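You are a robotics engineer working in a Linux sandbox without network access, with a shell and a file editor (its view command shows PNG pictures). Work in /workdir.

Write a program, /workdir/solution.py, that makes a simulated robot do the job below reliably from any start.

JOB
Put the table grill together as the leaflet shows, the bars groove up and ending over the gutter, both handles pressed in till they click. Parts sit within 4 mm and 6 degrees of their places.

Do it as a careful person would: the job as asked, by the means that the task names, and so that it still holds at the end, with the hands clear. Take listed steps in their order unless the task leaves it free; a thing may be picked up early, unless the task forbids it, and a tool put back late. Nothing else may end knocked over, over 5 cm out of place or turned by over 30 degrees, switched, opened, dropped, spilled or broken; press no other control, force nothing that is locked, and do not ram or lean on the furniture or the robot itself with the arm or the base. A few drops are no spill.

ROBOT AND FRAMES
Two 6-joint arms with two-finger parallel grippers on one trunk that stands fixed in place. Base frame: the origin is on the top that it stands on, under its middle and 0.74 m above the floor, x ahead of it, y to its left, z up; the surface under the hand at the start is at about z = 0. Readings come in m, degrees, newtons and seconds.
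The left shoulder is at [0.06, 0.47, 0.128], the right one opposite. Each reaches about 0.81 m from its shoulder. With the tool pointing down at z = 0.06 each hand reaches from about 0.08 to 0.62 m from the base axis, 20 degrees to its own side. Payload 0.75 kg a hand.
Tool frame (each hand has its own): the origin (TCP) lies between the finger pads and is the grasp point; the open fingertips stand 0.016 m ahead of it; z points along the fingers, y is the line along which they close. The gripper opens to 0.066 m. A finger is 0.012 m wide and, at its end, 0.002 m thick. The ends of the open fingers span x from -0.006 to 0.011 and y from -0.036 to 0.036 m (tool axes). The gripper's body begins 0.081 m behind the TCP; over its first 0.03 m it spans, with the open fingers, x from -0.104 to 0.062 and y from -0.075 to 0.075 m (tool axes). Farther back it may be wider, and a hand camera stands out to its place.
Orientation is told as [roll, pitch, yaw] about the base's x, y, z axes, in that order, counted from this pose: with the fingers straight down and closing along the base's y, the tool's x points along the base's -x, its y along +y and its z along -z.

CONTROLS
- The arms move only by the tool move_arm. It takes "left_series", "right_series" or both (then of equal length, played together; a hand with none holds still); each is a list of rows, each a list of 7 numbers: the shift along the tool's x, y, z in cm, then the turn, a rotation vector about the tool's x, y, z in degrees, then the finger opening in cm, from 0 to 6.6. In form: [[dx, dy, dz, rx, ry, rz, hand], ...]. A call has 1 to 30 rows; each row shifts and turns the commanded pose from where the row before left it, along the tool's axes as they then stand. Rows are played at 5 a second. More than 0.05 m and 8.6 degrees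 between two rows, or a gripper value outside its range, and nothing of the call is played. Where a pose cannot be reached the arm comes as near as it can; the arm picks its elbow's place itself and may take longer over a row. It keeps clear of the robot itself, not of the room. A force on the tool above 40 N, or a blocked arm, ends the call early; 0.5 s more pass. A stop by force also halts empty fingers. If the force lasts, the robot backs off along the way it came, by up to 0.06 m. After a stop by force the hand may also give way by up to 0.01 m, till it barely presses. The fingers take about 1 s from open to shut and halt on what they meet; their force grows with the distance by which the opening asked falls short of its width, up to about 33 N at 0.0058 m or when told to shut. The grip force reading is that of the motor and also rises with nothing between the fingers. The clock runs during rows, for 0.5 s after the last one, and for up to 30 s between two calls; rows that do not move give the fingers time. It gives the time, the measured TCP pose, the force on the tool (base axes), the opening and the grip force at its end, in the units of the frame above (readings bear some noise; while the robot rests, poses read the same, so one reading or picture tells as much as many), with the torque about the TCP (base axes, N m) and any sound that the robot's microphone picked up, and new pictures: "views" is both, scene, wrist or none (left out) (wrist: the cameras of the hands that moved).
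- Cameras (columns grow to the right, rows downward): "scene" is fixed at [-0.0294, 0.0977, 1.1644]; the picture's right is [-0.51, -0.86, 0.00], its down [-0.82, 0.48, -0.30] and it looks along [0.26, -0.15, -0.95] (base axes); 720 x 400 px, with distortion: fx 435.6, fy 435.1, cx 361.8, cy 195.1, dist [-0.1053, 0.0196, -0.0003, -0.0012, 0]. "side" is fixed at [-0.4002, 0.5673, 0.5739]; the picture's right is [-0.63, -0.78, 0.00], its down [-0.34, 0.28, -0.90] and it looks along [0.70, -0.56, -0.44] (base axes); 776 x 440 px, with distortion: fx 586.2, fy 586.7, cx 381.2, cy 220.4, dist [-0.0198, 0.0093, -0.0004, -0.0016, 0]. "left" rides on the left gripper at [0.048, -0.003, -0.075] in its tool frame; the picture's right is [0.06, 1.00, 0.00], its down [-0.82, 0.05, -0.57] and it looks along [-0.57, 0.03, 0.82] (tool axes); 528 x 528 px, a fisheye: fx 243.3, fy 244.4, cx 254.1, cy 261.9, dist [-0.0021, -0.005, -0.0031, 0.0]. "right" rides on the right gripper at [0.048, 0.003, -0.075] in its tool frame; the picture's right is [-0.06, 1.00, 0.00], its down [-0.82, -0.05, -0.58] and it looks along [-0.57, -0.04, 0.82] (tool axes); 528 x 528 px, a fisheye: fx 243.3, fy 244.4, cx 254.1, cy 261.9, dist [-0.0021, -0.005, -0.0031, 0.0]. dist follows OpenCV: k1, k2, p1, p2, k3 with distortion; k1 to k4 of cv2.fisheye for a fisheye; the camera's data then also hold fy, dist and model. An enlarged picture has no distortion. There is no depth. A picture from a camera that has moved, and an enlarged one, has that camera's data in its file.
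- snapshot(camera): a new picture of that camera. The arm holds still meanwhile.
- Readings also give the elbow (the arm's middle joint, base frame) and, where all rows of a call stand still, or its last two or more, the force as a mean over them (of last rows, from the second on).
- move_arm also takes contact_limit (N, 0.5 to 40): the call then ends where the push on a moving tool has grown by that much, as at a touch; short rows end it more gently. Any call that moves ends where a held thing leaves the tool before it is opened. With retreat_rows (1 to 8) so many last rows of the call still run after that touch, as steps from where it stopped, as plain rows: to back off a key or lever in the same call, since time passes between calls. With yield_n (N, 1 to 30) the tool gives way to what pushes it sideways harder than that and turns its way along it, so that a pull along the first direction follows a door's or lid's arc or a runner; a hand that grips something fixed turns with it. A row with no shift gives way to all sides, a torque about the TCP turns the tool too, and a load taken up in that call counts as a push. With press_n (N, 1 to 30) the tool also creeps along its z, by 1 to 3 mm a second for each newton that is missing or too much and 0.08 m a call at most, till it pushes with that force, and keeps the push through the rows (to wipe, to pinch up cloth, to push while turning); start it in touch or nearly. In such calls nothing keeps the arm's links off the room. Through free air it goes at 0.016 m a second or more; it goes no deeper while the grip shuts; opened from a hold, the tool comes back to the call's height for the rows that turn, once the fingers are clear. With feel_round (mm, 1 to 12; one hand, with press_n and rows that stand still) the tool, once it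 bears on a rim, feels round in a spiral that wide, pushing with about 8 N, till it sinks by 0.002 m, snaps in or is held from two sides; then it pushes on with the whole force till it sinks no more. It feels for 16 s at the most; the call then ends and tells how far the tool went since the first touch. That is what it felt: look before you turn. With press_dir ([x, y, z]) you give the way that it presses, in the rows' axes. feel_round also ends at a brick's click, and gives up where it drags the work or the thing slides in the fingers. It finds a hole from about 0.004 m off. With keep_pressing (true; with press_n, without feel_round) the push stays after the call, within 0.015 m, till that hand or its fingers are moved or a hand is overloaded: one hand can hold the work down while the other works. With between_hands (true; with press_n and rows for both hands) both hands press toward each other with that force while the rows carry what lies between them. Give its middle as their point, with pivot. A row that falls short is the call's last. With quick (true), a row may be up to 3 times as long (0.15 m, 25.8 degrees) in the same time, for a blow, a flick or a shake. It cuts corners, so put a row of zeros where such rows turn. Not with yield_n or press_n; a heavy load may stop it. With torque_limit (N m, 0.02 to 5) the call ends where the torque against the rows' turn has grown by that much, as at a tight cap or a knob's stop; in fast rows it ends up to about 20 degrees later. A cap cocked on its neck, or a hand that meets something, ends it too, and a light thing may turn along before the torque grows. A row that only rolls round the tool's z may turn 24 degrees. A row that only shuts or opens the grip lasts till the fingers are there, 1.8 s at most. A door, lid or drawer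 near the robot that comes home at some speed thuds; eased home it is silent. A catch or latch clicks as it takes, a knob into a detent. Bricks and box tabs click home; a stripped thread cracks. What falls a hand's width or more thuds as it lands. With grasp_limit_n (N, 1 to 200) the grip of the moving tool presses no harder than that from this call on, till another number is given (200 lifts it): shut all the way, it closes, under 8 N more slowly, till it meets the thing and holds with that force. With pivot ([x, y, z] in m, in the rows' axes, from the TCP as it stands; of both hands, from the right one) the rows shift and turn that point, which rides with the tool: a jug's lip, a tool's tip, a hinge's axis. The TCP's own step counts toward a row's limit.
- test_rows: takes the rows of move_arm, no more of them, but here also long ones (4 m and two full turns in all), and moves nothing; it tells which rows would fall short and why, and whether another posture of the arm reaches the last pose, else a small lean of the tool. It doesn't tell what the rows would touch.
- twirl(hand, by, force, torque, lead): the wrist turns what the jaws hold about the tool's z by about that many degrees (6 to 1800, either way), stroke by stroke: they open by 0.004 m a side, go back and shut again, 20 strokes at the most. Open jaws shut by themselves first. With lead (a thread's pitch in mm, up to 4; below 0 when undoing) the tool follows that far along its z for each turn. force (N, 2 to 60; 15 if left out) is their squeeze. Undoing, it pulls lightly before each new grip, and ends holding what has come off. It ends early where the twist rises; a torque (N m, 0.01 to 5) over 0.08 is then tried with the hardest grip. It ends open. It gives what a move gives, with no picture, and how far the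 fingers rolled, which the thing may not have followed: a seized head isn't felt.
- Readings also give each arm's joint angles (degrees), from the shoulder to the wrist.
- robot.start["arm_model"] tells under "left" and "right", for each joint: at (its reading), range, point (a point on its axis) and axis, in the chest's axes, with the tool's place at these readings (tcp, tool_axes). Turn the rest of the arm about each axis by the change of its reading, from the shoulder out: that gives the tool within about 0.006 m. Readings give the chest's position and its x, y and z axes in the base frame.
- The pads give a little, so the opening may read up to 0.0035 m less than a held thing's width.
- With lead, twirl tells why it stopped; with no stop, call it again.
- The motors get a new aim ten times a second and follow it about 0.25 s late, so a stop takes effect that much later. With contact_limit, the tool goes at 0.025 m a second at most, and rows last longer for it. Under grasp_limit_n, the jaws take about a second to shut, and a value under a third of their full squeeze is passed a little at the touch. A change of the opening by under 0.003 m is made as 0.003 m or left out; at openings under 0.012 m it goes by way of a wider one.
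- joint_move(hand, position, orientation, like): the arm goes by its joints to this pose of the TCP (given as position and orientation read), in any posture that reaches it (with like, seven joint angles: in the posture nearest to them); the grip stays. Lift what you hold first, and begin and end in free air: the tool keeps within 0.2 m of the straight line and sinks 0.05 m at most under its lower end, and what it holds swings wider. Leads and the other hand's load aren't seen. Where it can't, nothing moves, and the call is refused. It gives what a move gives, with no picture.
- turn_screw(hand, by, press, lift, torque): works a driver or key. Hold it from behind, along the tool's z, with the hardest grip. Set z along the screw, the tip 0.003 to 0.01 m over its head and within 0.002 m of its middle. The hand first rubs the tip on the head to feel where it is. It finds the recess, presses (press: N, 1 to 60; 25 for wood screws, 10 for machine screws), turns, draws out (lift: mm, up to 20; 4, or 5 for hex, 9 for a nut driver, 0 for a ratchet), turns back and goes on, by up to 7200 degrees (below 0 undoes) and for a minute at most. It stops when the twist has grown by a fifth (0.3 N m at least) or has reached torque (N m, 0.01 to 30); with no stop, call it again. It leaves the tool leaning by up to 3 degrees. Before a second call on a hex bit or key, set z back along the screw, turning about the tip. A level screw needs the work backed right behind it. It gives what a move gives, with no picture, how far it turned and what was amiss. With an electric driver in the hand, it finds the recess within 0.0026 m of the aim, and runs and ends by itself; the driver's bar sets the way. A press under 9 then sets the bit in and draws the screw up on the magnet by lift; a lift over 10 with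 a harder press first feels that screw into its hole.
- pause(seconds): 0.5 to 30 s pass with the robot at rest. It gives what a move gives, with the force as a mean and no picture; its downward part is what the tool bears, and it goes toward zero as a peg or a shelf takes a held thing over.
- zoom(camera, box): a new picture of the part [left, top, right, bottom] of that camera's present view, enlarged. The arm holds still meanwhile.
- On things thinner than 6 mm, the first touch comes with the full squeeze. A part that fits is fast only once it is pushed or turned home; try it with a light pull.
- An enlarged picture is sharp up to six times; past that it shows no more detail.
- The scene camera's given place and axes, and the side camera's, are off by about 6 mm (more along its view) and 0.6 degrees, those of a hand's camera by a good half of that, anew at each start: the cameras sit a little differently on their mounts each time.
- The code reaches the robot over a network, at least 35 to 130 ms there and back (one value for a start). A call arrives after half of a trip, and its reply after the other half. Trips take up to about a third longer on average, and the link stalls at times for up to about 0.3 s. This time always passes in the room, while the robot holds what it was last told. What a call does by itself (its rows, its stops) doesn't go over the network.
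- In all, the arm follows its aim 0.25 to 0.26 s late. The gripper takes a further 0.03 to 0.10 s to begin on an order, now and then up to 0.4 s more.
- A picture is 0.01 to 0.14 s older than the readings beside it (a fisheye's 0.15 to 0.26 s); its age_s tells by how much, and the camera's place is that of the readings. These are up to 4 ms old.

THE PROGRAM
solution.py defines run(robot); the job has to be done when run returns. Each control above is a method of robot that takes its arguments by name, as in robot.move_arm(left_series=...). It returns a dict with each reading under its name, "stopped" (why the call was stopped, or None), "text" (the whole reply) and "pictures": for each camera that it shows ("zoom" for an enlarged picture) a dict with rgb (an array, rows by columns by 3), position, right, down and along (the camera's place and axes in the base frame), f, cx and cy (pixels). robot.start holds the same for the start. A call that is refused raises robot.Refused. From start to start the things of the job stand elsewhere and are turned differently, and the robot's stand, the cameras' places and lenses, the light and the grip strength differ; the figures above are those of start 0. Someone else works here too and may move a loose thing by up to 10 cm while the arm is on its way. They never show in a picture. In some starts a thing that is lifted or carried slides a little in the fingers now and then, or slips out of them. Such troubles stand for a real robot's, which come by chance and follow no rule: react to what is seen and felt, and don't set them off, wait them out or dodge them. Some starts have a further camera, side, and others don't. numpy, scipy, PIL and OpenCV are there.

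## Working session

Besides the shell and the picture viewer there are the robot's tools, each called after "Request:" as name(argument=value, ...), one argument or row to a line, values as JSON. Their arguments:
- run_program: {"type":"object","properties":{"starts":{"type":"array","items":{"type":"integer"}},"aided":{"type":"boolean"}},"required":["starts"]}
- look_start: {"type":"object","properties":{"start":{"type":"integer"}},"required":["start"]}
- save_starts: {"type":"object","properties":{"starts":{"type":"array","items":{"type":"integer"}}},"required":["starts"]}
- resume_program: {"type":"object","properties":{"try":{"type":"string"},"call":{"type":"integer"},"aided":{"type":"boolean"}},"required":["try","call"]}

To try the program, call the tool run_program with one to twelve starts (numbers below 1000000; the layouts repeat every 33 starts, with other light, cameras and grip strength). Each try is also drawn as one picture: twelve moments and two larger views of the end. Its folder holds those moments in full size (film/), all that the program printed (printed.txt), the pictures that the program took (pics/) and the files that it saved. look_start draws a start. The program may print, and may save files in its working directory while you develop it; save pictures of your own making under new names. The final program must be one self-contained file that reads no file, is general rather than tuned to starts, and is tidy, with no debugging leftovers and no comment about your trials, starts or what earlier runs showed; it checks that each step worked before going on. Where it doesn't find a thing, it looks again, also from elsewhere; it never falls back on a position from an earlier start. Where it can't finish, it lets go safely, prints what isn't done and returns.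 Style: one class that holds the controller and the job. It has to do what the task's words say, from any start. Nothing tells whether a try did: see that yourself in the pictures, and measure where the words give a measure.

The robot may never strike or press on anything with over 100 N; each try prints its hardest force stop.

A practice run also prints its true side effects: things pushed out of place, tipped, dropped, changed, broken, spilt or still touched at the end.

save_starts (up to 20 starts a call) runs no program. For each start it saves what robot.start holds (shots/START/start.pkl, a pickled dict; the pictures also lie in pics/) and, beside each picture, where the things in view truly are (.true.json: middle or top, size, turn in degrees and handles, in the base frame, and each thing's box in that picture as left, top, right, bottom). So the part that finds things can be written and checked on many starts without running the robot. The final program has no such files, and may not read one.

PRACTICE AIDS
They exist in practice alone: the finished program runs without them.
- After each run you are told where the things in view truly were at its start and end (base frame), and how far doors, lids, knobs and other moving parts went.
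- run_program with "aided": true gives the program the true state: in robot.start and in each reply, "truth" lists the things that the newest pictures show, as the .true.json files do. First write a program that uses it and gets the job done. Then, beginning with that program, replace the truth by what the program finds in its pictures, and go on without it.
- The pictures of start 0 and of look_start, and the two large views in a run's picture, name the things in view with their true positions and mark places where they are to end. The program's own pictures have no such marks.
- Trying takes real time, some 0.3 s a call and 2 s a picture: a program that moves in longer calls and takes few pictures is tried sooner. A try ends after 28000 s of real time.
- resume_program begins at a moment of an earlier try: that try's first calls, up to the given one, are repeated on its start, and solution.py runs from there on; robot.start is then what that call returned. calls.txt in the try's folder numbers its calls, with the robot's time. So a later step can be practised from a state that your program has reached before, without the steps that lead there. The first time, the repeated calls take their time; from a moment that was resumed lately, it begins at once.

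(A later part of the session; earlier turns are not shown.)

```bash
cd /workdir && cat src/f_job.py
```

```text
# ---------------------------------------------------------------- the controller and the job

FRICTION = np.array([0.3, 0.65, 0.46, 0.22, 0.18, 0.35]) * DEG
CAMERA_NOISE = spread(0.4, 0.12)
WIDE_OPEN = 0.066
STAND_OFF = 0.055
TABLE = (np.array([0.03, -0.68]), np.array([0.78, 0.72]))
HAND_OVER, PUT_DOWN = 6.0, 18.0


class Trouble(Exception):
    """Something did not go as planned."""


class Lost(Trouble):
    """A thing is not where it was thought to be."""


def backed(T, distance=STAND_OFF):
    return T @ pose([0, 0, -distance])


def raised(T, height):
    return pose(UP * height) @ T


class GrillBuilder:
    """Finds the parts, calibrates both arms on the firebox and builds the grill step by step."""

    def __init__(self, robot):
        self.robot, self.rng = robot, np.random.default_rng(0)
        self.hands = [self.make_hand("left", 0), self.make_hand("right", 18)]
        self.furniture = [(POST, np.eye(4))] + [(FOOT, pose(h.arm.shoulder * [1, 1, 0])) for h in self.hands]
        self.things, self.placed, self.firebox = [], {}, None
        self.scene_error, self.clicks = np.eye(4), 0
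        deviations = np.r_[np.array([1.2, 1.2, 1.2, 3, 3, 3]) * DEG, [4 * MM] * 3, [0.6 * DEG] * 3,
                           [4 * MM] * 3, [0.7 * DEG] * 3]
        self.covariance = np.diag(np.r_[deviations, deviations, [1e-5] * 6] ** 2)

    def make_hand(self, name, first):
        start = self.robot.start
        arm, T, lens = arm_geometry(start, name), read_pose(start, name), make_view(start["pictures"][name])
        return Record(name=name, arm=arm, lens=lens, q=inverse(arm, T)[0], lag=np.zeros(6), opening=WIDE_OPEN,
                      gap=WIDE_OPEN, load=None, hold=None, width=0.0, offsets=np.zeros(6), base=np.eye(4),
                      mount=inv(T) @ lens.T, eye=inv(T) @ lens.T, span=slice(first, first + 18), side=np.sign(arm.shoulder[1]))

    def other(self, hand):
        return self.hands[hand is self.hands[0]]

    # ------------------------------------------------------------ where everything is

    def tool(self, hand, q=None):
        return hand.base @ forward(hand.arm, hand.q if q is None else q)[0]

    def joints_for(self, hand, T):
        return inverse(hand.arm, inv(hand.base) @ T)

    def locate(self, hand, T):
        """Takes in a reading of the tool's pose. The joints trail their aims by `lag`."""
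        q = inverse(hand.arm, T)[0] + hand.offsets
        hand.q, hand.lag = q, hand.lag + hand.q - q
        if hand.load:
            hand.load.T = self.tool(hand) @ hand.hold

    def note(self, reply):
        self.clicks += any(line.startswith("heard") and "click" in line for line in reply["text"].splitlines())
        for hand in self.hands:
            self.locate(hand, read_pose(reply, hand.name))
            hand.gap, hand.force = reply[hand.name + "_finger_gap"], np.array(reply[hand.name + "_ft_force"])

    def solids(self, *without, kinds=SHAPES):
        return [(SHAPES[t.kind], t.T) for t in self.things if t.kind in kinds and not any(t is w for w in without)]

    def arm_solids(self, hand, q=None):
        q = hand.q if q is None else q
        return gripper_solids(self.tool(hand, q), hand.gap) + link_solids(hand.arm, q)

    def room(self, hand, q, *without):
        """How far the arm and its load stay from everything else, at each of the joint angles q."""
        T, other = self.tool(hand, q), self.other(hand)
        spheres = [gripper_spheres(T, max(hand.gap, hand.opening)), forearm_spheres(hand.arm, q)]
        if hand.load:
            spheres.append(shape_spheres(SHAPES[hand.load.kind], T @ hand.hold))
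        spheres = np.concatenate(spheres, -2)
        solids = self.solids(hand.load, *without) + self.furniture + self.arm_solids(other)
        return np.minimum(clearance(spheres, solids), height_of(spheres))

    # ------------------------------------------------------------ moving

    def play(self, hand, path, still=0, unload=False, **options):
        """Runs through joint angles, aiming past each by the joints' friction. To unload is to give up a push."""
        q, lag = hand.q, np.clip(hand.lag, -FRICTION, FRICTION)
        aims = [q + (hand.lag if unload else lag)]
        for target in path:
            moves, way = np.abs(target - q) > 0.08 * DEG, np.sign(target - q)
            q, lag = np.where(moves, target, q), np.where(moves, way * np.maximum(way * lag, 0.85 * FRICTION), lag)
            aims.append(q + lag)
        poses = forward(hand.arm, np.array(aims + aims[-1:] * still) - hand.offsets)[0]
        rows = [[*(100 * D[:3, 3]), *(turn_of(D[:3, :3]) / DEG), 100 * hand.opening]
                for D in inv(poses[:-1]) @ poses[1:]]
        reply = self.robot.move_arm(**{hand.name + "_series": np.round(rows, 5).tolist()}, **options)
        hand.lag = aims[-1] - hand.q
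        self.note(reply)
        if reply["stopped"] or options:
            hand.lag = np.zeros(6)
        if hand.load and hand.gap < max(hand.width - 0.006, 0.4 * hand.width):
            kind, hand.load = hand.load.kind, None
            raise Lost(f"the {kind} has slipped out of the fingers")
        if reply["stopped"] and not options:
            raise Trouble(reply["stopped"])
        return reply

    def follow(self, hand, corners, stride, **options):
        """Goes along a line through joint angles, easing in and out, with rows no longer than stride."""
        dense = np.vstack([np.linspace(a, b, 12, endpoint=False) for a, b in zip([hand.q, *corners], corners)]
                          + [corners[-1]])
        T = forward(hand.arm, dense)[0]
        swing = norm(np.diff(T[:, :3, :3], axis=0), axis=(1, 2)) / np.sqrt(2)
        length = np.maximum(norm(np.diff(T[:, :3, 3], axis=0), axis=1), 0.28 * swing)
        length = np.r_[0, np.cumsum(length + 1e-9)]
        calls = int(length[-1] / (22 * stride)) + 1
        for k in range(calls):
            count = int(length[-1] / calls / stride) + 2
            paces = np.minimum(np.minimum(np.arange(1, count + 3), np.arange(count + 2, 0, -1)), 3)
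            marks = (k + np.cumsum(paces) / paces.sum()) * length[-1] / calls
            self.play(hand, np.column_stack([np.interp(marks, length, angles) for angles in dense.T]), **options)

    def glide(self, hand, T, stride=0.012, **options):
        """Goes straight to the tool pose T."""
        start = self.tool(hand)
        twist = twist_between(start, T)
        q, slack = self.joints_for(hand, np.array([nudged(start, twist * u) for u in np.linspace(0.2, 1, 5)]))
        if slack.min() < -6 * DEG:
            raise Trouble("out of reach")
        self.follow(hand, q, stride, **options)

    def settle(self, hand, T, tolerance=1.0 * MM, tries=3):
        """Corrects what the soft joints left over, sideways more finely than along the fingers."""
        pushed = np.zeros(3)
        for _ in range(tries):
            miss = twist_between(self.tool(hand), T)
            pushed += miss[:3]
            if norm(miss * [1, 1, 0.4, 0.04, 0.04, 0.08]) < tolerance:
                break
            if norm(pushed) > 0.018:
                raise Trouble("the hand is held back")
            self.play(hand, [hand.q + 0.85 * (self.joints_for(hand, T)[0] - hand.q)])

    def route(self, hand, goal):
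        """Corners of a way to the joint angles `goal` that keeps clear of everything."""
        first, last = np.minimum(self.room(hand, np.array([hand.q, goal])), 0.03) - 0.004
        lifts = [np.array([0, -a, 0, 0, 0.4 * a, 0]) for a in (0.12, 0.3)]
        ways = [[]] + [[hand.q + a, goal + b] for a in [0, *lifts] for b in [0, *lifts]][1:]
        for _ in range(80):
            detour = (hand.q + goal) / 2 + lifts[1] + self.rng.normal(0, [0.35, 0.25, 0.3, 0.5, 0.4, 0.6])
            ways.append([hand.q + lifts[0] * self.rng.integers(2), detour, goal + lifts[0] * self.rng.integers(2)])
        for way in ways:
            corners = np.array([hand.q, *way, goal])
            path = np.vstack([np.linspace(a, b, int(np.abs(b - a).max() / 0.05) + 3) for a, b in zip(corners, corners[1:])])
            T = self.tool(hand, path)
            again, slack = self.joints_for(hand, T)
            if slack.min() < min(slack[0], slack[-1], 0) - DEG or np.abs(again - path).max() > 0.01:
                continue
            gone = np.r_[0, np.cumsum(norm(np.diff(T[:, :3, 3], axis=0), axis=1))]
            need = np.minimum(np.minimum(first + 0.2 * gone, last + 0.2 * (gone[-1] - gone)), 0.028)
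            if all((self.room(hand, path[part]) >= need[part]).all() for part in (slice(2, None, 5), slice(None))):
                return corners[1:]
        raise Trouble("no free way")

    def travel(self, hand, T, still=0):
        self.follow(hand, self.route(hand, self.joints_for(hand, T)[0]), 0.028 if hand.load else 0.034, still=still)

    def retire(self, hand, out_of_sight=False):
        """Takes the arm out of the other's way, or right out of the scene camera's view of the table."""
        place, yaw = ((-0.02, 0.8, 0.25), 100) if out_of_sight else ((0.33, 0.5, 0.3), 0)
        T = pose(np.array(place) * [1, hand.side, 1], about(2, hand.side * yaw * DEG) @ DOWN_AXES)
        if norm((self.tool(hand) - T)[:3, 3]) > 0.03:
            self.travel(hand, T)

    def open_to(self, hand, opening):
        hand.opening = float(np.clip(opening, 0.012, WIDE_OPEN))
        if abs(hand.gap - hand.opening) > 0.002:
            self.play(hand, [], still=2)

    # ------------------------------------------------------------ looking

    def sight(self, hand, view, q, subject):
        """What a picture from this hand's camera at q can show of the subject."""
        blockers = gripper_solids(self.tool(hand, q), hand.gap) + self.arm_solids(self.other(hand))
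        solids = [(shape, T) for shape, T in self.solids(subject) if norm((T - subject.T)[:2, 3]) < 0.3]
        return Record(view=view, camera=self.tool(hand, q) @ hand.eye, doubt=None, blockers=blockers + solids)

    def sensitivity(self, hand, q):
        """How the firebox's apparent pose, seen at q, hangs on the calibration; and that pose's covariance."""
        T, axes, points = forward(hand.arm, q)
        camera, spot = hand.base @ T @ hand.eye, self.firebox.T[:3, 3]
        H, from_camera = np.zeros((6, 42)), lever(spot - camera[:3, 3])
        H[:, 36:] = np.eye(6)
        H[:, hand.span] = -np.hstack([np.vstack([np.cross(axes, spot - points).T, axes.T]),
                                      lever(spot - hand.arm.shoulder), from_camera @ np.kron(np.eye(2), T[:3, :3])])
        return H, H @ self.covariance @ H.T + from_camera @ CAMERA_NOISE @ from_camera.T

    def loosen_firebox(self, shift_mm, turn_deg):
        self.covariance[36:, 36:] += spread((shift_mm, shift_mm, 0), (0, 0, turn_deg))

    def anchor(self, hand, view):
        """Improves the calibration by the firebox in a new picture. Gives the camera's pose, or None."""
        H, S = self.sensitivity(hand, hand.q)
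        sight = self.sight(hand, view, hand.q, self.firebox)
        doubt = np.sqrt(np.trace(S[:3, :3]))
        fit = fit_pose([sight], SHAPES["firebox"], self.firebox.T, S, tries=300 if doubt > 0.006 else 32)
        if fit.count < 60 or fit.support < 0.45:
            return None
        gain = self.covariance @ H.T @ inv(S)
        change = gain @ twist_between(self.firebox.T, fit.T)
        self.covariance -= gain @ (S - inv(inv(S) + fit.information)) @ gain.T
        self.firebox.T = nudged(self.firebox.T, change[36:])
        for thing in self.placed.values():
            thing.T = self.firebox.T @ thing.within
        for each in self.hands:
            joints, base, eye = change[each.span].reshape(3, 6)
            each.offsets, each.q, each.eye = each.offsets + joints, each.q + joints, nudged(each.eye, eye)
            each.base = nudged(pose(each.arm.shoulder), base) @ pose(-each.arm.shoulder) @ each.base
        return self.firebox.T @ inv(fit.T) @ sight.camera

    def look(self, hand, subject, closely=True):
        """Takes a picture from where the hand is, enlarged if the subject is small in it."""
        view = make_view(self.robot.snapshot(camera=hand.name)["pictures"][hand.name])
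        self.locate(hand, view.T @ inv(hand.mount))
        camera = self.anchor(hand, view)
        sight = self.sight(hand, view, hand.q, subject)
        sight.anchored, sight.wide, sight.hand = camera is not None, view, hand
        sight.camera, sight.doubt = (camera, CAMERA_NOISE) if sight.anchored else (sight.camera, 6 * CAMERA_NOISE)
        points = apply(inv(sight.camera) @ subject.T, SHAPES[subject.kind].corners)
        pixels = project(view, points)
        size = max(np.ptp(pixels, axis=0).max() * 1.3, 0.2 * view.f[0] / norm(points.mean(0)))
        corners = (pixels.min(0) + pixels.max(0)) / 2 + np.array([[-0.5], [0.5]]) * size
        if closely and size < 300 and in_view(view, corners.mean(0), 90):
            area = np.clip(corners, 0, view.size).astype(int).ravel().tolist()
            sight.view = make_view(self.robot.zoom(camera=hand.name, box=area)["pictures"]["zoom"])
        return sight

    def telling(self, sight, subject):
        """What a sight would tell about the subject's pose, as an information matrix."""
        mid, half = seen_pieces(sight, SHAPES[subject.kind], subject.T)
        if len(mid) < 8:
            return np.zeros((6, 6))
        *_, jacobian, weight = edge_motion(sight.view, sight.camera, mid, half, subject.T[:3, 3])
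        from_camera = lever(subject.T[:3, 3] - sight.camera[:3, 3])
        edges = (jacobian.T * weight) @ jacobian / 6 + 1e-6 * np.eye(6)
        return inv(inv(edges) + from_camera @ CAMERA_NOISE @ from_camera.T)

    def go_and_look(self, hand, subject, earlier=(), distances=(0.16, 0.26), lowest=35, margin=0.03):
        """Goes to the free place from which a picture adds most to what is known of the subject, and takes it."""
        count, rng = 1500, self.rng
        far = rng.uniform(*distances, count) + 0.2 * (rng.random(count) < 0.3) * rng.random(count)
        aim = about(2, rng.uniform(0, 2 * np.pi, count)) @ about(1, np.arccos(rng.uniform(-1, -np.sin(lowest * DEG), count)))
        cameras = np.tile(np.eye(4), (count, 1, 1))
        cameras[:, :3, 3] = middle_of(subject.kind, subject.T) - far[:, None] * aim[..., 2]
        cameras[:, :3, :3] = aim @ about(2, rng.uniform(0, 2 * np.pi, count)) @ about(0, -rng.uniform(0.15, 0.5, count))
        q, slack = self.joints_for(hand, cameras @ inv(hand.eye))
        cost = 0.35 * np.abs(q - hand.q).max(1) + 8 * np.maximum(far - distances[1], 0)
        order = [k for k in np.argsort(cost + 0.8 * rng.random(count)) if slack[k] > 3 * DEG][:90]
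        order = [k for k, room in zip(order, self.room(hand, q[order]) if order else ()) if room > margin][:20]
        prior = inv(inv(spread(5, 5)) + sum(self.telling(sight, subject) for sight in earlier))
        merits = []
        for k in order:
            doubt = self.sensitivity(hand, q[k])[1] if subject is self.firebox else prior
< truncated lines 269-421 >
..., 0.24], [0.42, 0.12, 0.38], (count, 3))
        (q, a), (p, b) = self.joints_for(giver, parts @ held), self.joints_for(taker, parts @ taken)
        slack = np.min([a, b, self.joints_for(giver, backed(parts @ held))[1],
                        self.joints_for(taker, backed(parts @ taken))[1]], axis=0)
        upward = np.maximum((parts @ held)[:, 2, 2], 0) + np.maximum((parts @ taken)[:, 2, 2], 0)
        cost = 2 * upward - 3 * np.minimum(slack, 0.4) + 0.25 * (np.abs(q[:, 3:]).sum(1) + np.abs(p[:, 3:]).sum(1))
        solids = self.solids(giver.load) + self.furniture
        for k in [k for k in np.argsort(cost) if slack[k] > 5 * DEG][:12]:
            tools = parts[k] @ np.array([held, backed(held), taken, backed(taken)])
            spheres, arms = gripper_spheres(tools, WIDE_OPEN), (forearm_spheres(giver.arm, q[k]), forearm_spheres(taker.arm, p[k]))
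            part = shape_spheres(SHAPES[kind], parts[k])
            if (min(clearance(s, solids).min() for s in (spheres, part, *arms)) > 0.035
                    and clearance(np.vstack([*spheres[2:], arms[1], part]), link_solids(giver.arm, q[k])) > 0.02
                    and clearance(np.vstack([*spheres[:2], arms[0], part]), link_solids(taker.arm, p[k])) > 0.02):
                return parts[k]
        return None

    def relay(self, hand, kind, held, width, seating):
        """The cheapest hand-over from the grasp `held` that leads to the seat, at once or by handing back."""
        grasps, onward = grasps_of(kind), seating[self.other(hand).name]
        for _ in range(2):
            among = np.argsort(onward)[:min(np.isfinite(onward).sum(), 600)]
            if len(among):
                costs = HAND_OVER + onward[among] + crowding(kind, held, width, among)
                for k in [k for k in np.argsort(costs) if np.isfinite(costs[k])][:5]:
                    place = self.meeting(hand, kind, held, grasps.T[among[k]])
                    if place is not None:
                        return Record(cost=costs[k], grasp=among[k], place=place)
            if "back" not in seating:
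                seating["back"] = {}
            if hand.name not in seating["back"]:
                own, among = seating[hand.name], np.argsort(grasps.cost)[:900]
                back = np.full(len(own), np.inf)
                for k in [k for k in np.argsort(own[:grasps.basic]) if np.isfinite(own[k])][:24:3]:
                    back[among] = np.minimum(back[among], own[k] + crowding(kind, grasps.T[k], grasps.width[k], among))
                seating["back"][hand.name] = HAND_OVER + grasps.cost + back
            onward = seating["back"][hand.name]
        return None

    def plan_pick(self, thing, step, hands):
        """The hand and grasp with which a thing gets to its seat most easily."""
        grasps, seating, plans = grasps_of(step.kind), self.seating_costs(step, thing), []
        picking = [(hand, self.picking_costs(hand, thing)) for hand in hands]
        for hand, costs in picking:
            direct = costs + seating[hand.name] - grasps.cost
            plans += [(direct.min(), hand, direct.argmin()), (costs.min() + PUT_DOWN, hand, costs.argmin())]
        for hand, costs in picking:
            order = np.argsort(costs)
            for k in order[np.unique(np.geomspace(1, max(np.isfinite(costs).sum(), 1), 14).astype(int)) - 1]:
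                if step.kind != "cup" and costs[k] + HAND_OVER < min(plan[0] for plan in plans):
                    relay = self.relay(hand, step.kind, grasps.T[k], grasps.width[k], seating)
                    plans += [(costs[k] + relay.cost, hand, k)] if relay else []
        cost, hand, grasp = min(plans, key=lambda plan: plan[0])
        return Record(cost=cost, hand=hand, grasp=grasp)

    def choose(self, step):
        """The loose part that is easiest to build in, and a hand to measure it with."""
        built = list(self.placed.values())
        loose = [t for t in self.things if t.kind == step.kind and not any(t is b for b in built)]
        if not loose:
            raise Lost(f"no {step.kind} is to be seen")
        seating, grasps, options = self.seating_costs(step, loose[0]), grasps_of(step.kind), []
        for thing, hand in itertools.product(loose, self.hands):
            costs = self.picking_costs(hand, thing)
            cost = min((costs + seating[hand.name] - grasps.cost).min(),
                       costs.min() + HAND_OVER + min(seating[self.other(hand).name].min(), 2 * HAND_OVER),
                       100 + norm(thing.T[:3, 3] - hand.arm.shoulder))
            astray = middle_of(thing.kind, thing.T)[2] > 0.03 and norm((thing.T - self.firebox.T)[:2, 3]) < 0.16
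            options.append((cost + 3 * thing.failures - 200 * astray, thing, hand))
        return min(options, key=lambda option: option[0])[1:]

    def opening_for(self, T, width, solids):
        """The opening that leaves the fingers most room, between the part and what stands round it."""
        margins = np.array([3, 4, 5, 6, 8]) * MM
        room = clearance(gripper_spheres(np.tile(T, (len(margins), 1, 1)), width + 2 * margins), solids, 0.008)
        return width + 2 * margins[np.argmax(np.minimum(margins, room) + 0.1 * margins)]

    # ------------------------------------------------------------ handling

    def close_on(self, hand, thing, width):
        """Shuts the fingers and takes the thing as the hand's load, centred between them."""
        hand.opening = 0.0
        self.play(hand, [], still=3)
        if not width - 0.0045 < hand.gap < width + 0.003:
            self.open_to(hand, width + 0.012)
            raise Trouble(f"the fingers did not close on the {thing.kind} as they should")
        hand.load, hand.width, hand.hold = thing, width, inv(self.tool(hand)) @ thing.T

    def let_go(self, hand, opening):
        hand.load = None
        hand.opening = float(np.clip(opening, 0.012, WIDE_OPEN))
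        self.play(hand, [], still=3)
        self.glide(hand, backed(self.tool(hand)), 0.01, still=2)

    def reach_for(self, hand, thing, grasp, sights, solids):
        """Brings the open fingers round a thing, after a last look from close by."""
        grasps, shape = grasps_of(thing.kind), SHAPES[thing.kind]
        self.open_to(hand, self.opening_for(thing.T @ grasps.T[grasp], grasps.width[grasp], solids + [(shape, thing.T)]))
        self.travel(hand, backed(thing.T @ grasps.T[grasp]), still=2)
        sight = self.look(hand, thing, closely=False)
        fit = fit_pose([sight], shape, thing.T, spread(1.5, 1))
        if fit.count > 15 and fit.support < 0.4:
            raise Lost(f"the {thing.kind} has gone")
        thing.T = fit.T
        T = thing.T @ grasps.T[grasp]
        self.glide(hand, backed(T, 0.024))
        self.settle(hand, backed(T, 0.024), 1.3 * MM)
        self.glide(hand, T, 0.005)
        self.settle(hand, T, 1.3 * MM, 2)

    def pick(self, step):
        """Takes up a part for this step, and gives the hand that holds it."""
        thing, hand = self.choose(step)
        thing.failures += 1
        sights = self.inspect(hand, thing)
        plan = self.plan_pick(thing, step, self.hands)
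        if plan.hand is not hand and np.isfinite(plan.cost):
            hand = plan.hand
            sights = self.inspect(hand, thing)
            plan = self.plan_pick(thing, step, [hand])
        if not np.isfinite(plan.cost):
            raise Trouble(f"no hand gets at the {thing.kind}")
        self.reach_for(hand, thing, plan.grasp, sights, self.solids(thing))
        self.close_on(hand, thing, grasps_of(thing.kind).width[plan.grasp])
        self.glide(hand, raised(self.tool(hand), 0.05), 0.008)
        return hand

    def hand_over(self, giver, relay):
        taker, thing = self.other(giver), giver.load
        self.retire(taker)
        self.travel(giver, relay.place @ inv(giver.hold), still=2)
        sights = self.weigh_up(giver, taker)
        self.reach_for(taker, thing, relay.grasp, sights, self.arm_solids(giver))
        self.close_on(taker, thing, grasps_of(thing.kind).width[relay.grasp])
        self.let_go(giver, giver.width + 0.012)
        self.retire(giver)
        return taker

    def sink(self, hand, T):
        """Goes down toward T till the hand is borne up, and gives the height at which that was."""
        free, height = hand.force[2], (self.tool(hand) - T)[2, 3]
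        for _ in range(12):
            before = height
            self.glide(hand, raised(T, max(height - 0.007, -0.002)), 0.003)
            height = (self.tool(hand) - T)[2, 3]
            if height < 0.0005 or (hand.force[2] - free > 6 and before - height < 0.005):
                break
        return height

    def lower(self, hand, goal, mouth, lead, short=0.0022):
        """Lowers the load into its guides, `lead` to the side. Where it lands on their rim, it lifts and tries anew."""
        T, height = shifted(goal @ inv(hand.hold), lead), mouth
        for attempt in range(12):
            aim = shifted(T, [*self.rng.normal(0, min(attempt, 6) * 0.12 * MM, 2), 0])
            self.glide(hand, raised(aim, height + 0.009), unload=attempt > 0)
            for above in (0.006, 0.004, 0.0025):
                now = (self.tool(hand) - T)[2, 3]
                self.settle(hand, raised(aim, min(height + above, max(now - 0.001, height + 0.001))), 0.5 * MM, 1)
            height = self.sink(hand, aim)
            if height < short:
                break
        else:
            raise Trouble(f"the {hand.load.kind} does not go down")
        if lead.any():
            self.glide(hand, shifted(T, -1.8 * lead - 0.001 * UP), 0.002, unload=True)
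        self.play(hand, [hand.q], unload=True)

    def press_home(self, hand, T, clicks):
        for force in (10, 15, 20, 25, 30):
            self.play(hand, [], still=6, press_n=force, press_dir=(-self.tool(hand)[2, :3]).tolist())
            if self.clicks > clicks:
                break
        self.play(hand, [], still=4, press_n=1, press_dir=(-self.tool(hand)[2, :3]).tolist())

    def install(self, hand, step):
        thing, watcher = hand.load, self.other(hand)
        self.retire(watcher)
        within = inv(self.firebox.T) @ self.goal_for(hand, step)[0]
        self.travel(hand, raised(self.firebox.T @ within, step.hover) @ inv(hand.hold), still=2)
        self.loosen_firebox(1, 0.5)
        self.weigh_up(hand, watcher)
        goal = self.firebox.T @ within
        self.glide(hand, raised(goal, step.hover) @ inv(hand.hold))
        clicks = self.clicks
        self.lower(hand, goal, step.mouth, self.firebox.T[:3, :3] @ step.lead, step.short)
        if step.kind == "handle":
            self.press_home(hand, goal @ inv(hand.hold), clicks)
        self.let_go(hand, self.opening_for(self.tool(hand), hand.width, self.solids()))
        thing.T = self.firebox.T @ step.seat
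        self.verify(step, thing)

    def verify(self, step, thing):
        self.loosen_firebox(1, 0.5)
        sights = [self.look(hand, thing) for hand in self.hands]
        fit = fit_pose(sights, SHAPES[thing.kind], self.firebox.T @ step.seat, spread(3, 3))
        thing.T = fit.T
        distance, angle = mismatch(thing.kind, thing.T, self.firebox.T @ step.seat)
        if fit.support < 0.4 or distance > 3 * MM or angle > 4 * DEG:
            raise Trouble(f"the {thing.kind} does not sit right")
        thing.within = inv(self.firebox.T) @ thing.T
        self.placed[step.name] = thing

    def goal_for(self, hand, step):
        """The way round in which the hand best builds in its load as it now holds it, and the cost of that."""
        goals = self.firebox.T @ step.loose @ symmetries(step.kind)
        costs = self.rate(hand, goals @ inv(hand.hold), np.full(len(goals), hand.width), self.solids(hand.load), step.hover)
        return goals[costs.argmin()], costs.min()

    def put_down(self, hand, step=None):
        """Lays the load on a free spot of the table: for a step, on one from which the other hand can do it."""
        thing, count, taker = hand.load, 4000, self.other(hand)
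        rests = np.array([rest_pose(thing.kind, *rest[:2]) for rest in RESTS[thing.kind][:1]])
        spots = np.tile(np.eye(4), (count, 1, 1))
        spots[:, :3, :3] = about(2, self.rng.uniform(0, 2 * np.pi, count))
        spots[:, :2, 3] = self.rng.uniform([0.1, -0.5], [0.55, 0.5], (count, 2))
        spots = spots @ rests[self.rng.integers(len(rests), size=count)]
        spots = spots[np.argsort(np.abs(spots[:, 1, 3]) + 0.3 * spots[:, 0, 3])]
        spots = spots[self.joints_for(hand, spots @ inv(hand.hold))[1] > 5 * DEG][:600]
        solids = self.solids(thing)
        spots = spots[clearance(shape_spheres(SHAPES[thing.kind], spots), solids + self.furniture) > 0.025]
        costs = self.rate(hand, spots @ inv(hand.hold), np.full(len(spots), hand.width), solids)
        for spot in spots[costs < 2][:40:2]:
            thing.T = spot
            if not step or self.plan_pick(thing, step, [taker]).cost < PUT_DOWN:
                break
        else:
            raise Trouble(f"no place to put the {thing.kind} down")
        self.retire(taker)
        self.travel(hand, raised(spot, 0.05) @ inv(hand.hold))
        self.lower(hand, spot, 0.005, np.zeros(3))
        self.let_go(hand, self.opening_for(self.tool(hand), hand.width, self.solids()))
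        thing.T, thing.failures = spot, 0

    def build_in(self, step):
        hand = next((hand for hand in self.hands if hand.load), None) or self.pick(step)
        for _ in range(4):
            if np.isfinite(self.goal_for(hand, step)[1]):
                return self.install(hand, step)
            relay = step.kind != "cup" and self.relay(hand, step.kind, inv(hand.hold), hand.width,
                                                      self.seating_costs(step, hand.load))
            if relay:
                hand = self.hand_over(hand, relay)
            else:
                self.put_down(hand, step)
                hand = self.pick(step)
        raise Trouble(f"the {step.kind} does not get to its seat")

    def recover(self):
        """Takes the hands out of whatever they are near."""
        for hand in self.hands:
            if not hand.load and hand.opening == 0:
                self.open_to(hand, hand.width + 0.01)
            if self.room(hand, hand.q) < 0.02:
                T = self.tool(hand)
                self.glide(hand, raised(T, 0.05) if hand.load else backed(T), 0.008)

    def build(self):
        self.take_stock()
        self.calibrate()
        for step in STEPS:
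            for _ in range(5):
                try:
                    self.build_in(step)
                    break
                except Trouble as trouble:
                    print(f"{step.name}: {trouble}")
                    self.recover()
                    if isinstance(trouble, Lost):
                        self.take_stock()
            else:
                return
        for hand in self.hands:
            self.retire(hand)


def run(robot):
    GrillBuilder(robot).build()
```

```bash
cd /workdir && sed -n 262,425p src/f_job.py
```

```text
        cost = 0.35 * np.abs(q - hand.q).max(1) + 8 * np.maximum(far - distances[1], 0)
        order = [k for k in np.argsort(cost + 0.8 * rng.random(count)) if slack[k] > 3 * DEG][:90]
        order = [k for k, room in zip(order, self.room(hand, q[order]) if order else ()) if room > margin][:20]
        prior = inv(inv(spread(5, 5)) + sum(self.telling(sight, subject) for sight in earlier))
        merits = []
        for k in order:
            doubt = self.sensitivity(hand, q[k])[1] if subject is self.firebox else prior
            told = self.telling(self.sight(hand, hand.lens, q[k], subject), subject)
            merits.append(np.linalg.slogdet(np.eye(6) + doubt @ told)[1] / 2 - cost[k])
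        for best in np.argsort(merits)[::-1][:4]:
            try:
                way = self.route(hand, q[order[best]])
            except Trouble:
                continue
            self.follow(hand, way, 0.034, still=2)
            return self.look(hand, subject, closely=subject is not self.firebox)
        raise Trouble(f"no place to see the {subject.kind} from")

    def scan(self):
        """Pictures of the table from the scene camera with both arms out of the way: the whole, then enlarged parts."""
        for hand in self.hands:
            self.retire(hand, out_of_sight=True)
        views = [make_view(self.robot.snapshot(camera="scene")["pictures"]["scene"])]
        whole = views[0]
        grid = np.stack(np.meshgrid(*(np.arange(a, b, 0.02) for a, b in zip(*TABLE)), [0.0]), -1).reshape(-1, 3)
        pixels = project(whole, apply(inv(whole.T), grid))
        pixels = pixels[in_view(whole, pixels, 0)]
        size = whole.size / np.clip(whole.T[2, 3] / whole.f[0] / 0.0008, 2, 6)

        def starts(values, axis):
            count = int(max(0, np.ceil((np.ptp(values) - size[axis]) / (size[axis] - 8)))) + 1
            return np.linspace(values.min(), values.max() - size[axis], count).clip(0, whole.size[axis] - size[axis])

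        for y in starts(pixels[:, 1], 1):
            for x in starts(pixels[np.abs(pixels[:, 1] - y - size[1] / 2) < size[1] / 2 + 3, 0], 0):
                area = [int(x), int(y), int(x + size[0]), int(y + size[1])]
                views.append(make_view(self.robot.zoom(camera="scene", box=area)["pictures"]["zoom"]))
        for view in views:
            view.T = self.scene_error @ view.T
        return views

    def take_stock(self):
        """Finds anew everything that is not yet built in."""
        views = self.scan()
        known = [t for t in self.things if t is self.firebox or t.kind == "leaflet"] + list(self.placed.values())
        wanted = {kind: count - sum(t.kind == kind for t in known) for kind, count in STOCK.items()}
        found = survey(views, {kind: count for kind, count in wanted.items() if count}, known, *TABLE)
        for thing in found:
            thing.eye, thing.failures = views[0].T[:3, 3], 0
        self.things = known + found

    def calibrate(self):
        """Learns each arm's errors, and the scene camera's, from pictures of the firebox."""
        self.firebox = next((t for t in self.things if t.kind == "firebox"), None)
        if not self.firebox:
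            raise Lost("the firebox is not to be seen")
        self.firebox.T = seen = level(self.firebox.T)
        self.loosen_firebox(12, 1.5)
        for hand in self.hands:
            self.retire(hand)
            good = 0
            for _ in range(16):
                if good < 8:
                    distances, margin = ((0.22, 0.34), 0.03) if good > 1 else ((0.3, 0.36), 0.039)
                    good += self.go_and_look(hand, self.firebox, (), distances, 40, margin).anchored
            self.retire(hand)
            if good < 5:
                raise Lost("the firebox is not to be seen")
        error = level(self.firebox.T) @ inv(seen)
        self.scene_error = error @ self.scene_error
        for thing in self.things:
            if thing is not self.firebox:
                thing.T = error @ thing.T

    def refit(self, thing, sights, covariance):
        """The best fit of a loose thing to the sights, over the ways that it may lie."""
        guesses = [thing.T] if thing.eye is None else rolled(thing.kind, thing.T, thing.eye)
        fits = [fit_pose(sights, SHAPES[thing.kind], T, covariance(T)) for T in guesses]
        return max(fits, key=lambda fit: (fit.support - 0.35) * fit.count ** 0.5)

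    def inspect(self, hand, thing):
        """Measures a loose thing and its neighbours from two sides."""
        def covariance(T):
            return spread(5, (9, 5, 5) if thing.kind == "handle" else (5, 1.5, 2), T[:3, :3])

        self.retire(self.other(hand))
        self.open_to(hand, WIDE_OPEN)
        sights = []
        while len(sights) < 4:
            sights.append(self.go_and_look(hand, thing, sights))
            fit = self.refit(thing, sights, covariance)
            if len(sights) > 1 and fit.each[-2:].min() > 0.5:
                break
            if len(sights) > 1 and fit.each[-1] < 0.35:
                raise Lost(f"the {thing.kind} has gone")
        shift, thing.T, thing.eye = fit.T[:3, 3] - thing.T[:3, 3], fit.T, None
        corners = apply(thing.T, SHAPES[thing.kind].mid[::5])
        for near in self.things:
            loose = near.kind != "leaflet" and not any(near is t for t in (thing, self.firebox, *self.placed.values()))
            if loose and clearance(np.insert(corners, 3, 0, 1), [(SHAPES[near.kind], near.T)]) < 0.035:
                wide = [Record(view=s.wide, camera=s.camera, doubt=None, blockers=[b for b in s.blockers if b[1] is not near.T]
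                               + [(SHAPES[thing.kind], thing.T)]) for s in sights]
                fit = fit_pose(wide, SHAPES[near.kind], near.T, spread(4, (4, 1.5, 2), near.T[:3, :3]), 24)
                if fit.support > 0.5 and fit.count > 25:
                    near.T = fit.T
        return sights

    def weigh_up(self, hand, watcher):
        """Measures how the part lies in the hand, with its own camera and the other hand's."""
        thing = hand.load
        self.open_to(watcher, WIDE_OPEN)
        sights = []
        for attempt in range(3):
            own = self.sight(hand, hand.lens, hand.q, thing)
            sights.append(self.go_and_look(watcher, thing, [own, *sights], (0.18, 0.28), lowest=0))
            if not attempt:
                sights.insert(0, self.look(hand, thing))
            axes = self.tool(hand)[:3, :3]
            thing.T = self.tool(hand) @ hand.hold
            roll = 10 if thing.kind in ("handle", "pan") else 1
            fits = [fit_pose(sights, SHAPES[thing.kind], thing.T, spread((x, x / 2, x), (roll + y / 3, y, y / 2), axes), tries)
                    for x, y, tries in ((2.5, 3, 48), (9, 14, 200))]
            fit = fits[int(fits[1].support > fits[0].support + 0.03)]
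            if min(fit.support, fit.each[-1]) > 0.5:
                thing.T, hand.hold = fit.T, inv(self.tool(hand)) @ fit.T
                return sights
        raise Trouble(f"the {thing.kind} is not to be seen in the hand")

    # ------------------------------------------------------------ planning

    def rate(self, hand, tools, widths, solids, height=0.05):
        """The cost of holding something at each of the tool poses; infinite out of reach or without room."""
        slack = np.min([self.joints_for(hand, T)[1] for T in (tools, backed(tools), raised(tools, height))], axis=0)
        cost = np.full(len(tools), np.inf)
        usable = np.flatnonzero((slack > 2 * DEG) & (tools[:, 2, 2] < -0.4))
        if len(usable):
            spheres = gripper_spheres(tools[usable], widths[usable] + 0.006)
            room = np.minimum(clearance(spheres, solids + self.furniture, 0.008), height_of(spheres) + 0.003)
            arm = clearance(forearm_spheres(hand.arm, self.joints_for(hand, tools[usable])[0]), solids + self.furniture)
            cost[usable] = (np.where((room > 0.5 * MM) & (arm > 0.02), (np.maximum(0.008 - room, 0) / 0.004) ** 2, np.inf)
                            + np.maximum(1 - slack[usable] / (15 * DEG), 0))
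        return cost

    def picking_costs(self, hand, thing):
        grasps = grasps_of(thing.kind)
        return grasps.cost + self.rate(hand, thing.T @ grasps.T, grasps.width, self.solids(thing))

    def seating_costs(self, step, thing):
        """For each hand's name, the cost of building the part in with each grasp."""
        grasps = grasps_of(step.kind)
        tools, widths = self.firebox.T @ step.loose @ grasps.T[:grasps.basic], grasps.width[:grasps.basic]
        return {hand.name: grasps.cost + np.tile(self.rate(hand, tools, widths, self.solids(thing), step.hover), grasps.copies)
                for hand in self.hands}

    def meeting(self, giver, kind, held, taken):
        """A pose in the air at which the giver, with grasp `held`, and the other hand, with `taken`, both reach the part."""
        count, taker = 3000, self.other(giver)
        parts = np.tile(np.eye(4), (count, 1, 1))
        parts[:, :3, :3] = Rotation.from_quat(self.rng.normal(size=(count, 4))).as_matrix()
        parts[:, :3, 3] = self.rng.uniform([0.18, -0.12, 0.24], [0.42, 0.12, 0.38], (count, 3))
        (q, a), (p, b) = self.joints_for(giver, parts @ held), self.joints_for(taker, parts @ taken)
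        slack = np.min([a, b, self.joints_for(giver, backed(parts @ held))[1],
                        self.joints_for(taker, backed(parts @ taken))[1]], axis=0)
        upward = np.maximum((parts @ held)[:, 2, 2], 0) + np.maximum((parts @ taken)[:, 2, 2], 0)
```

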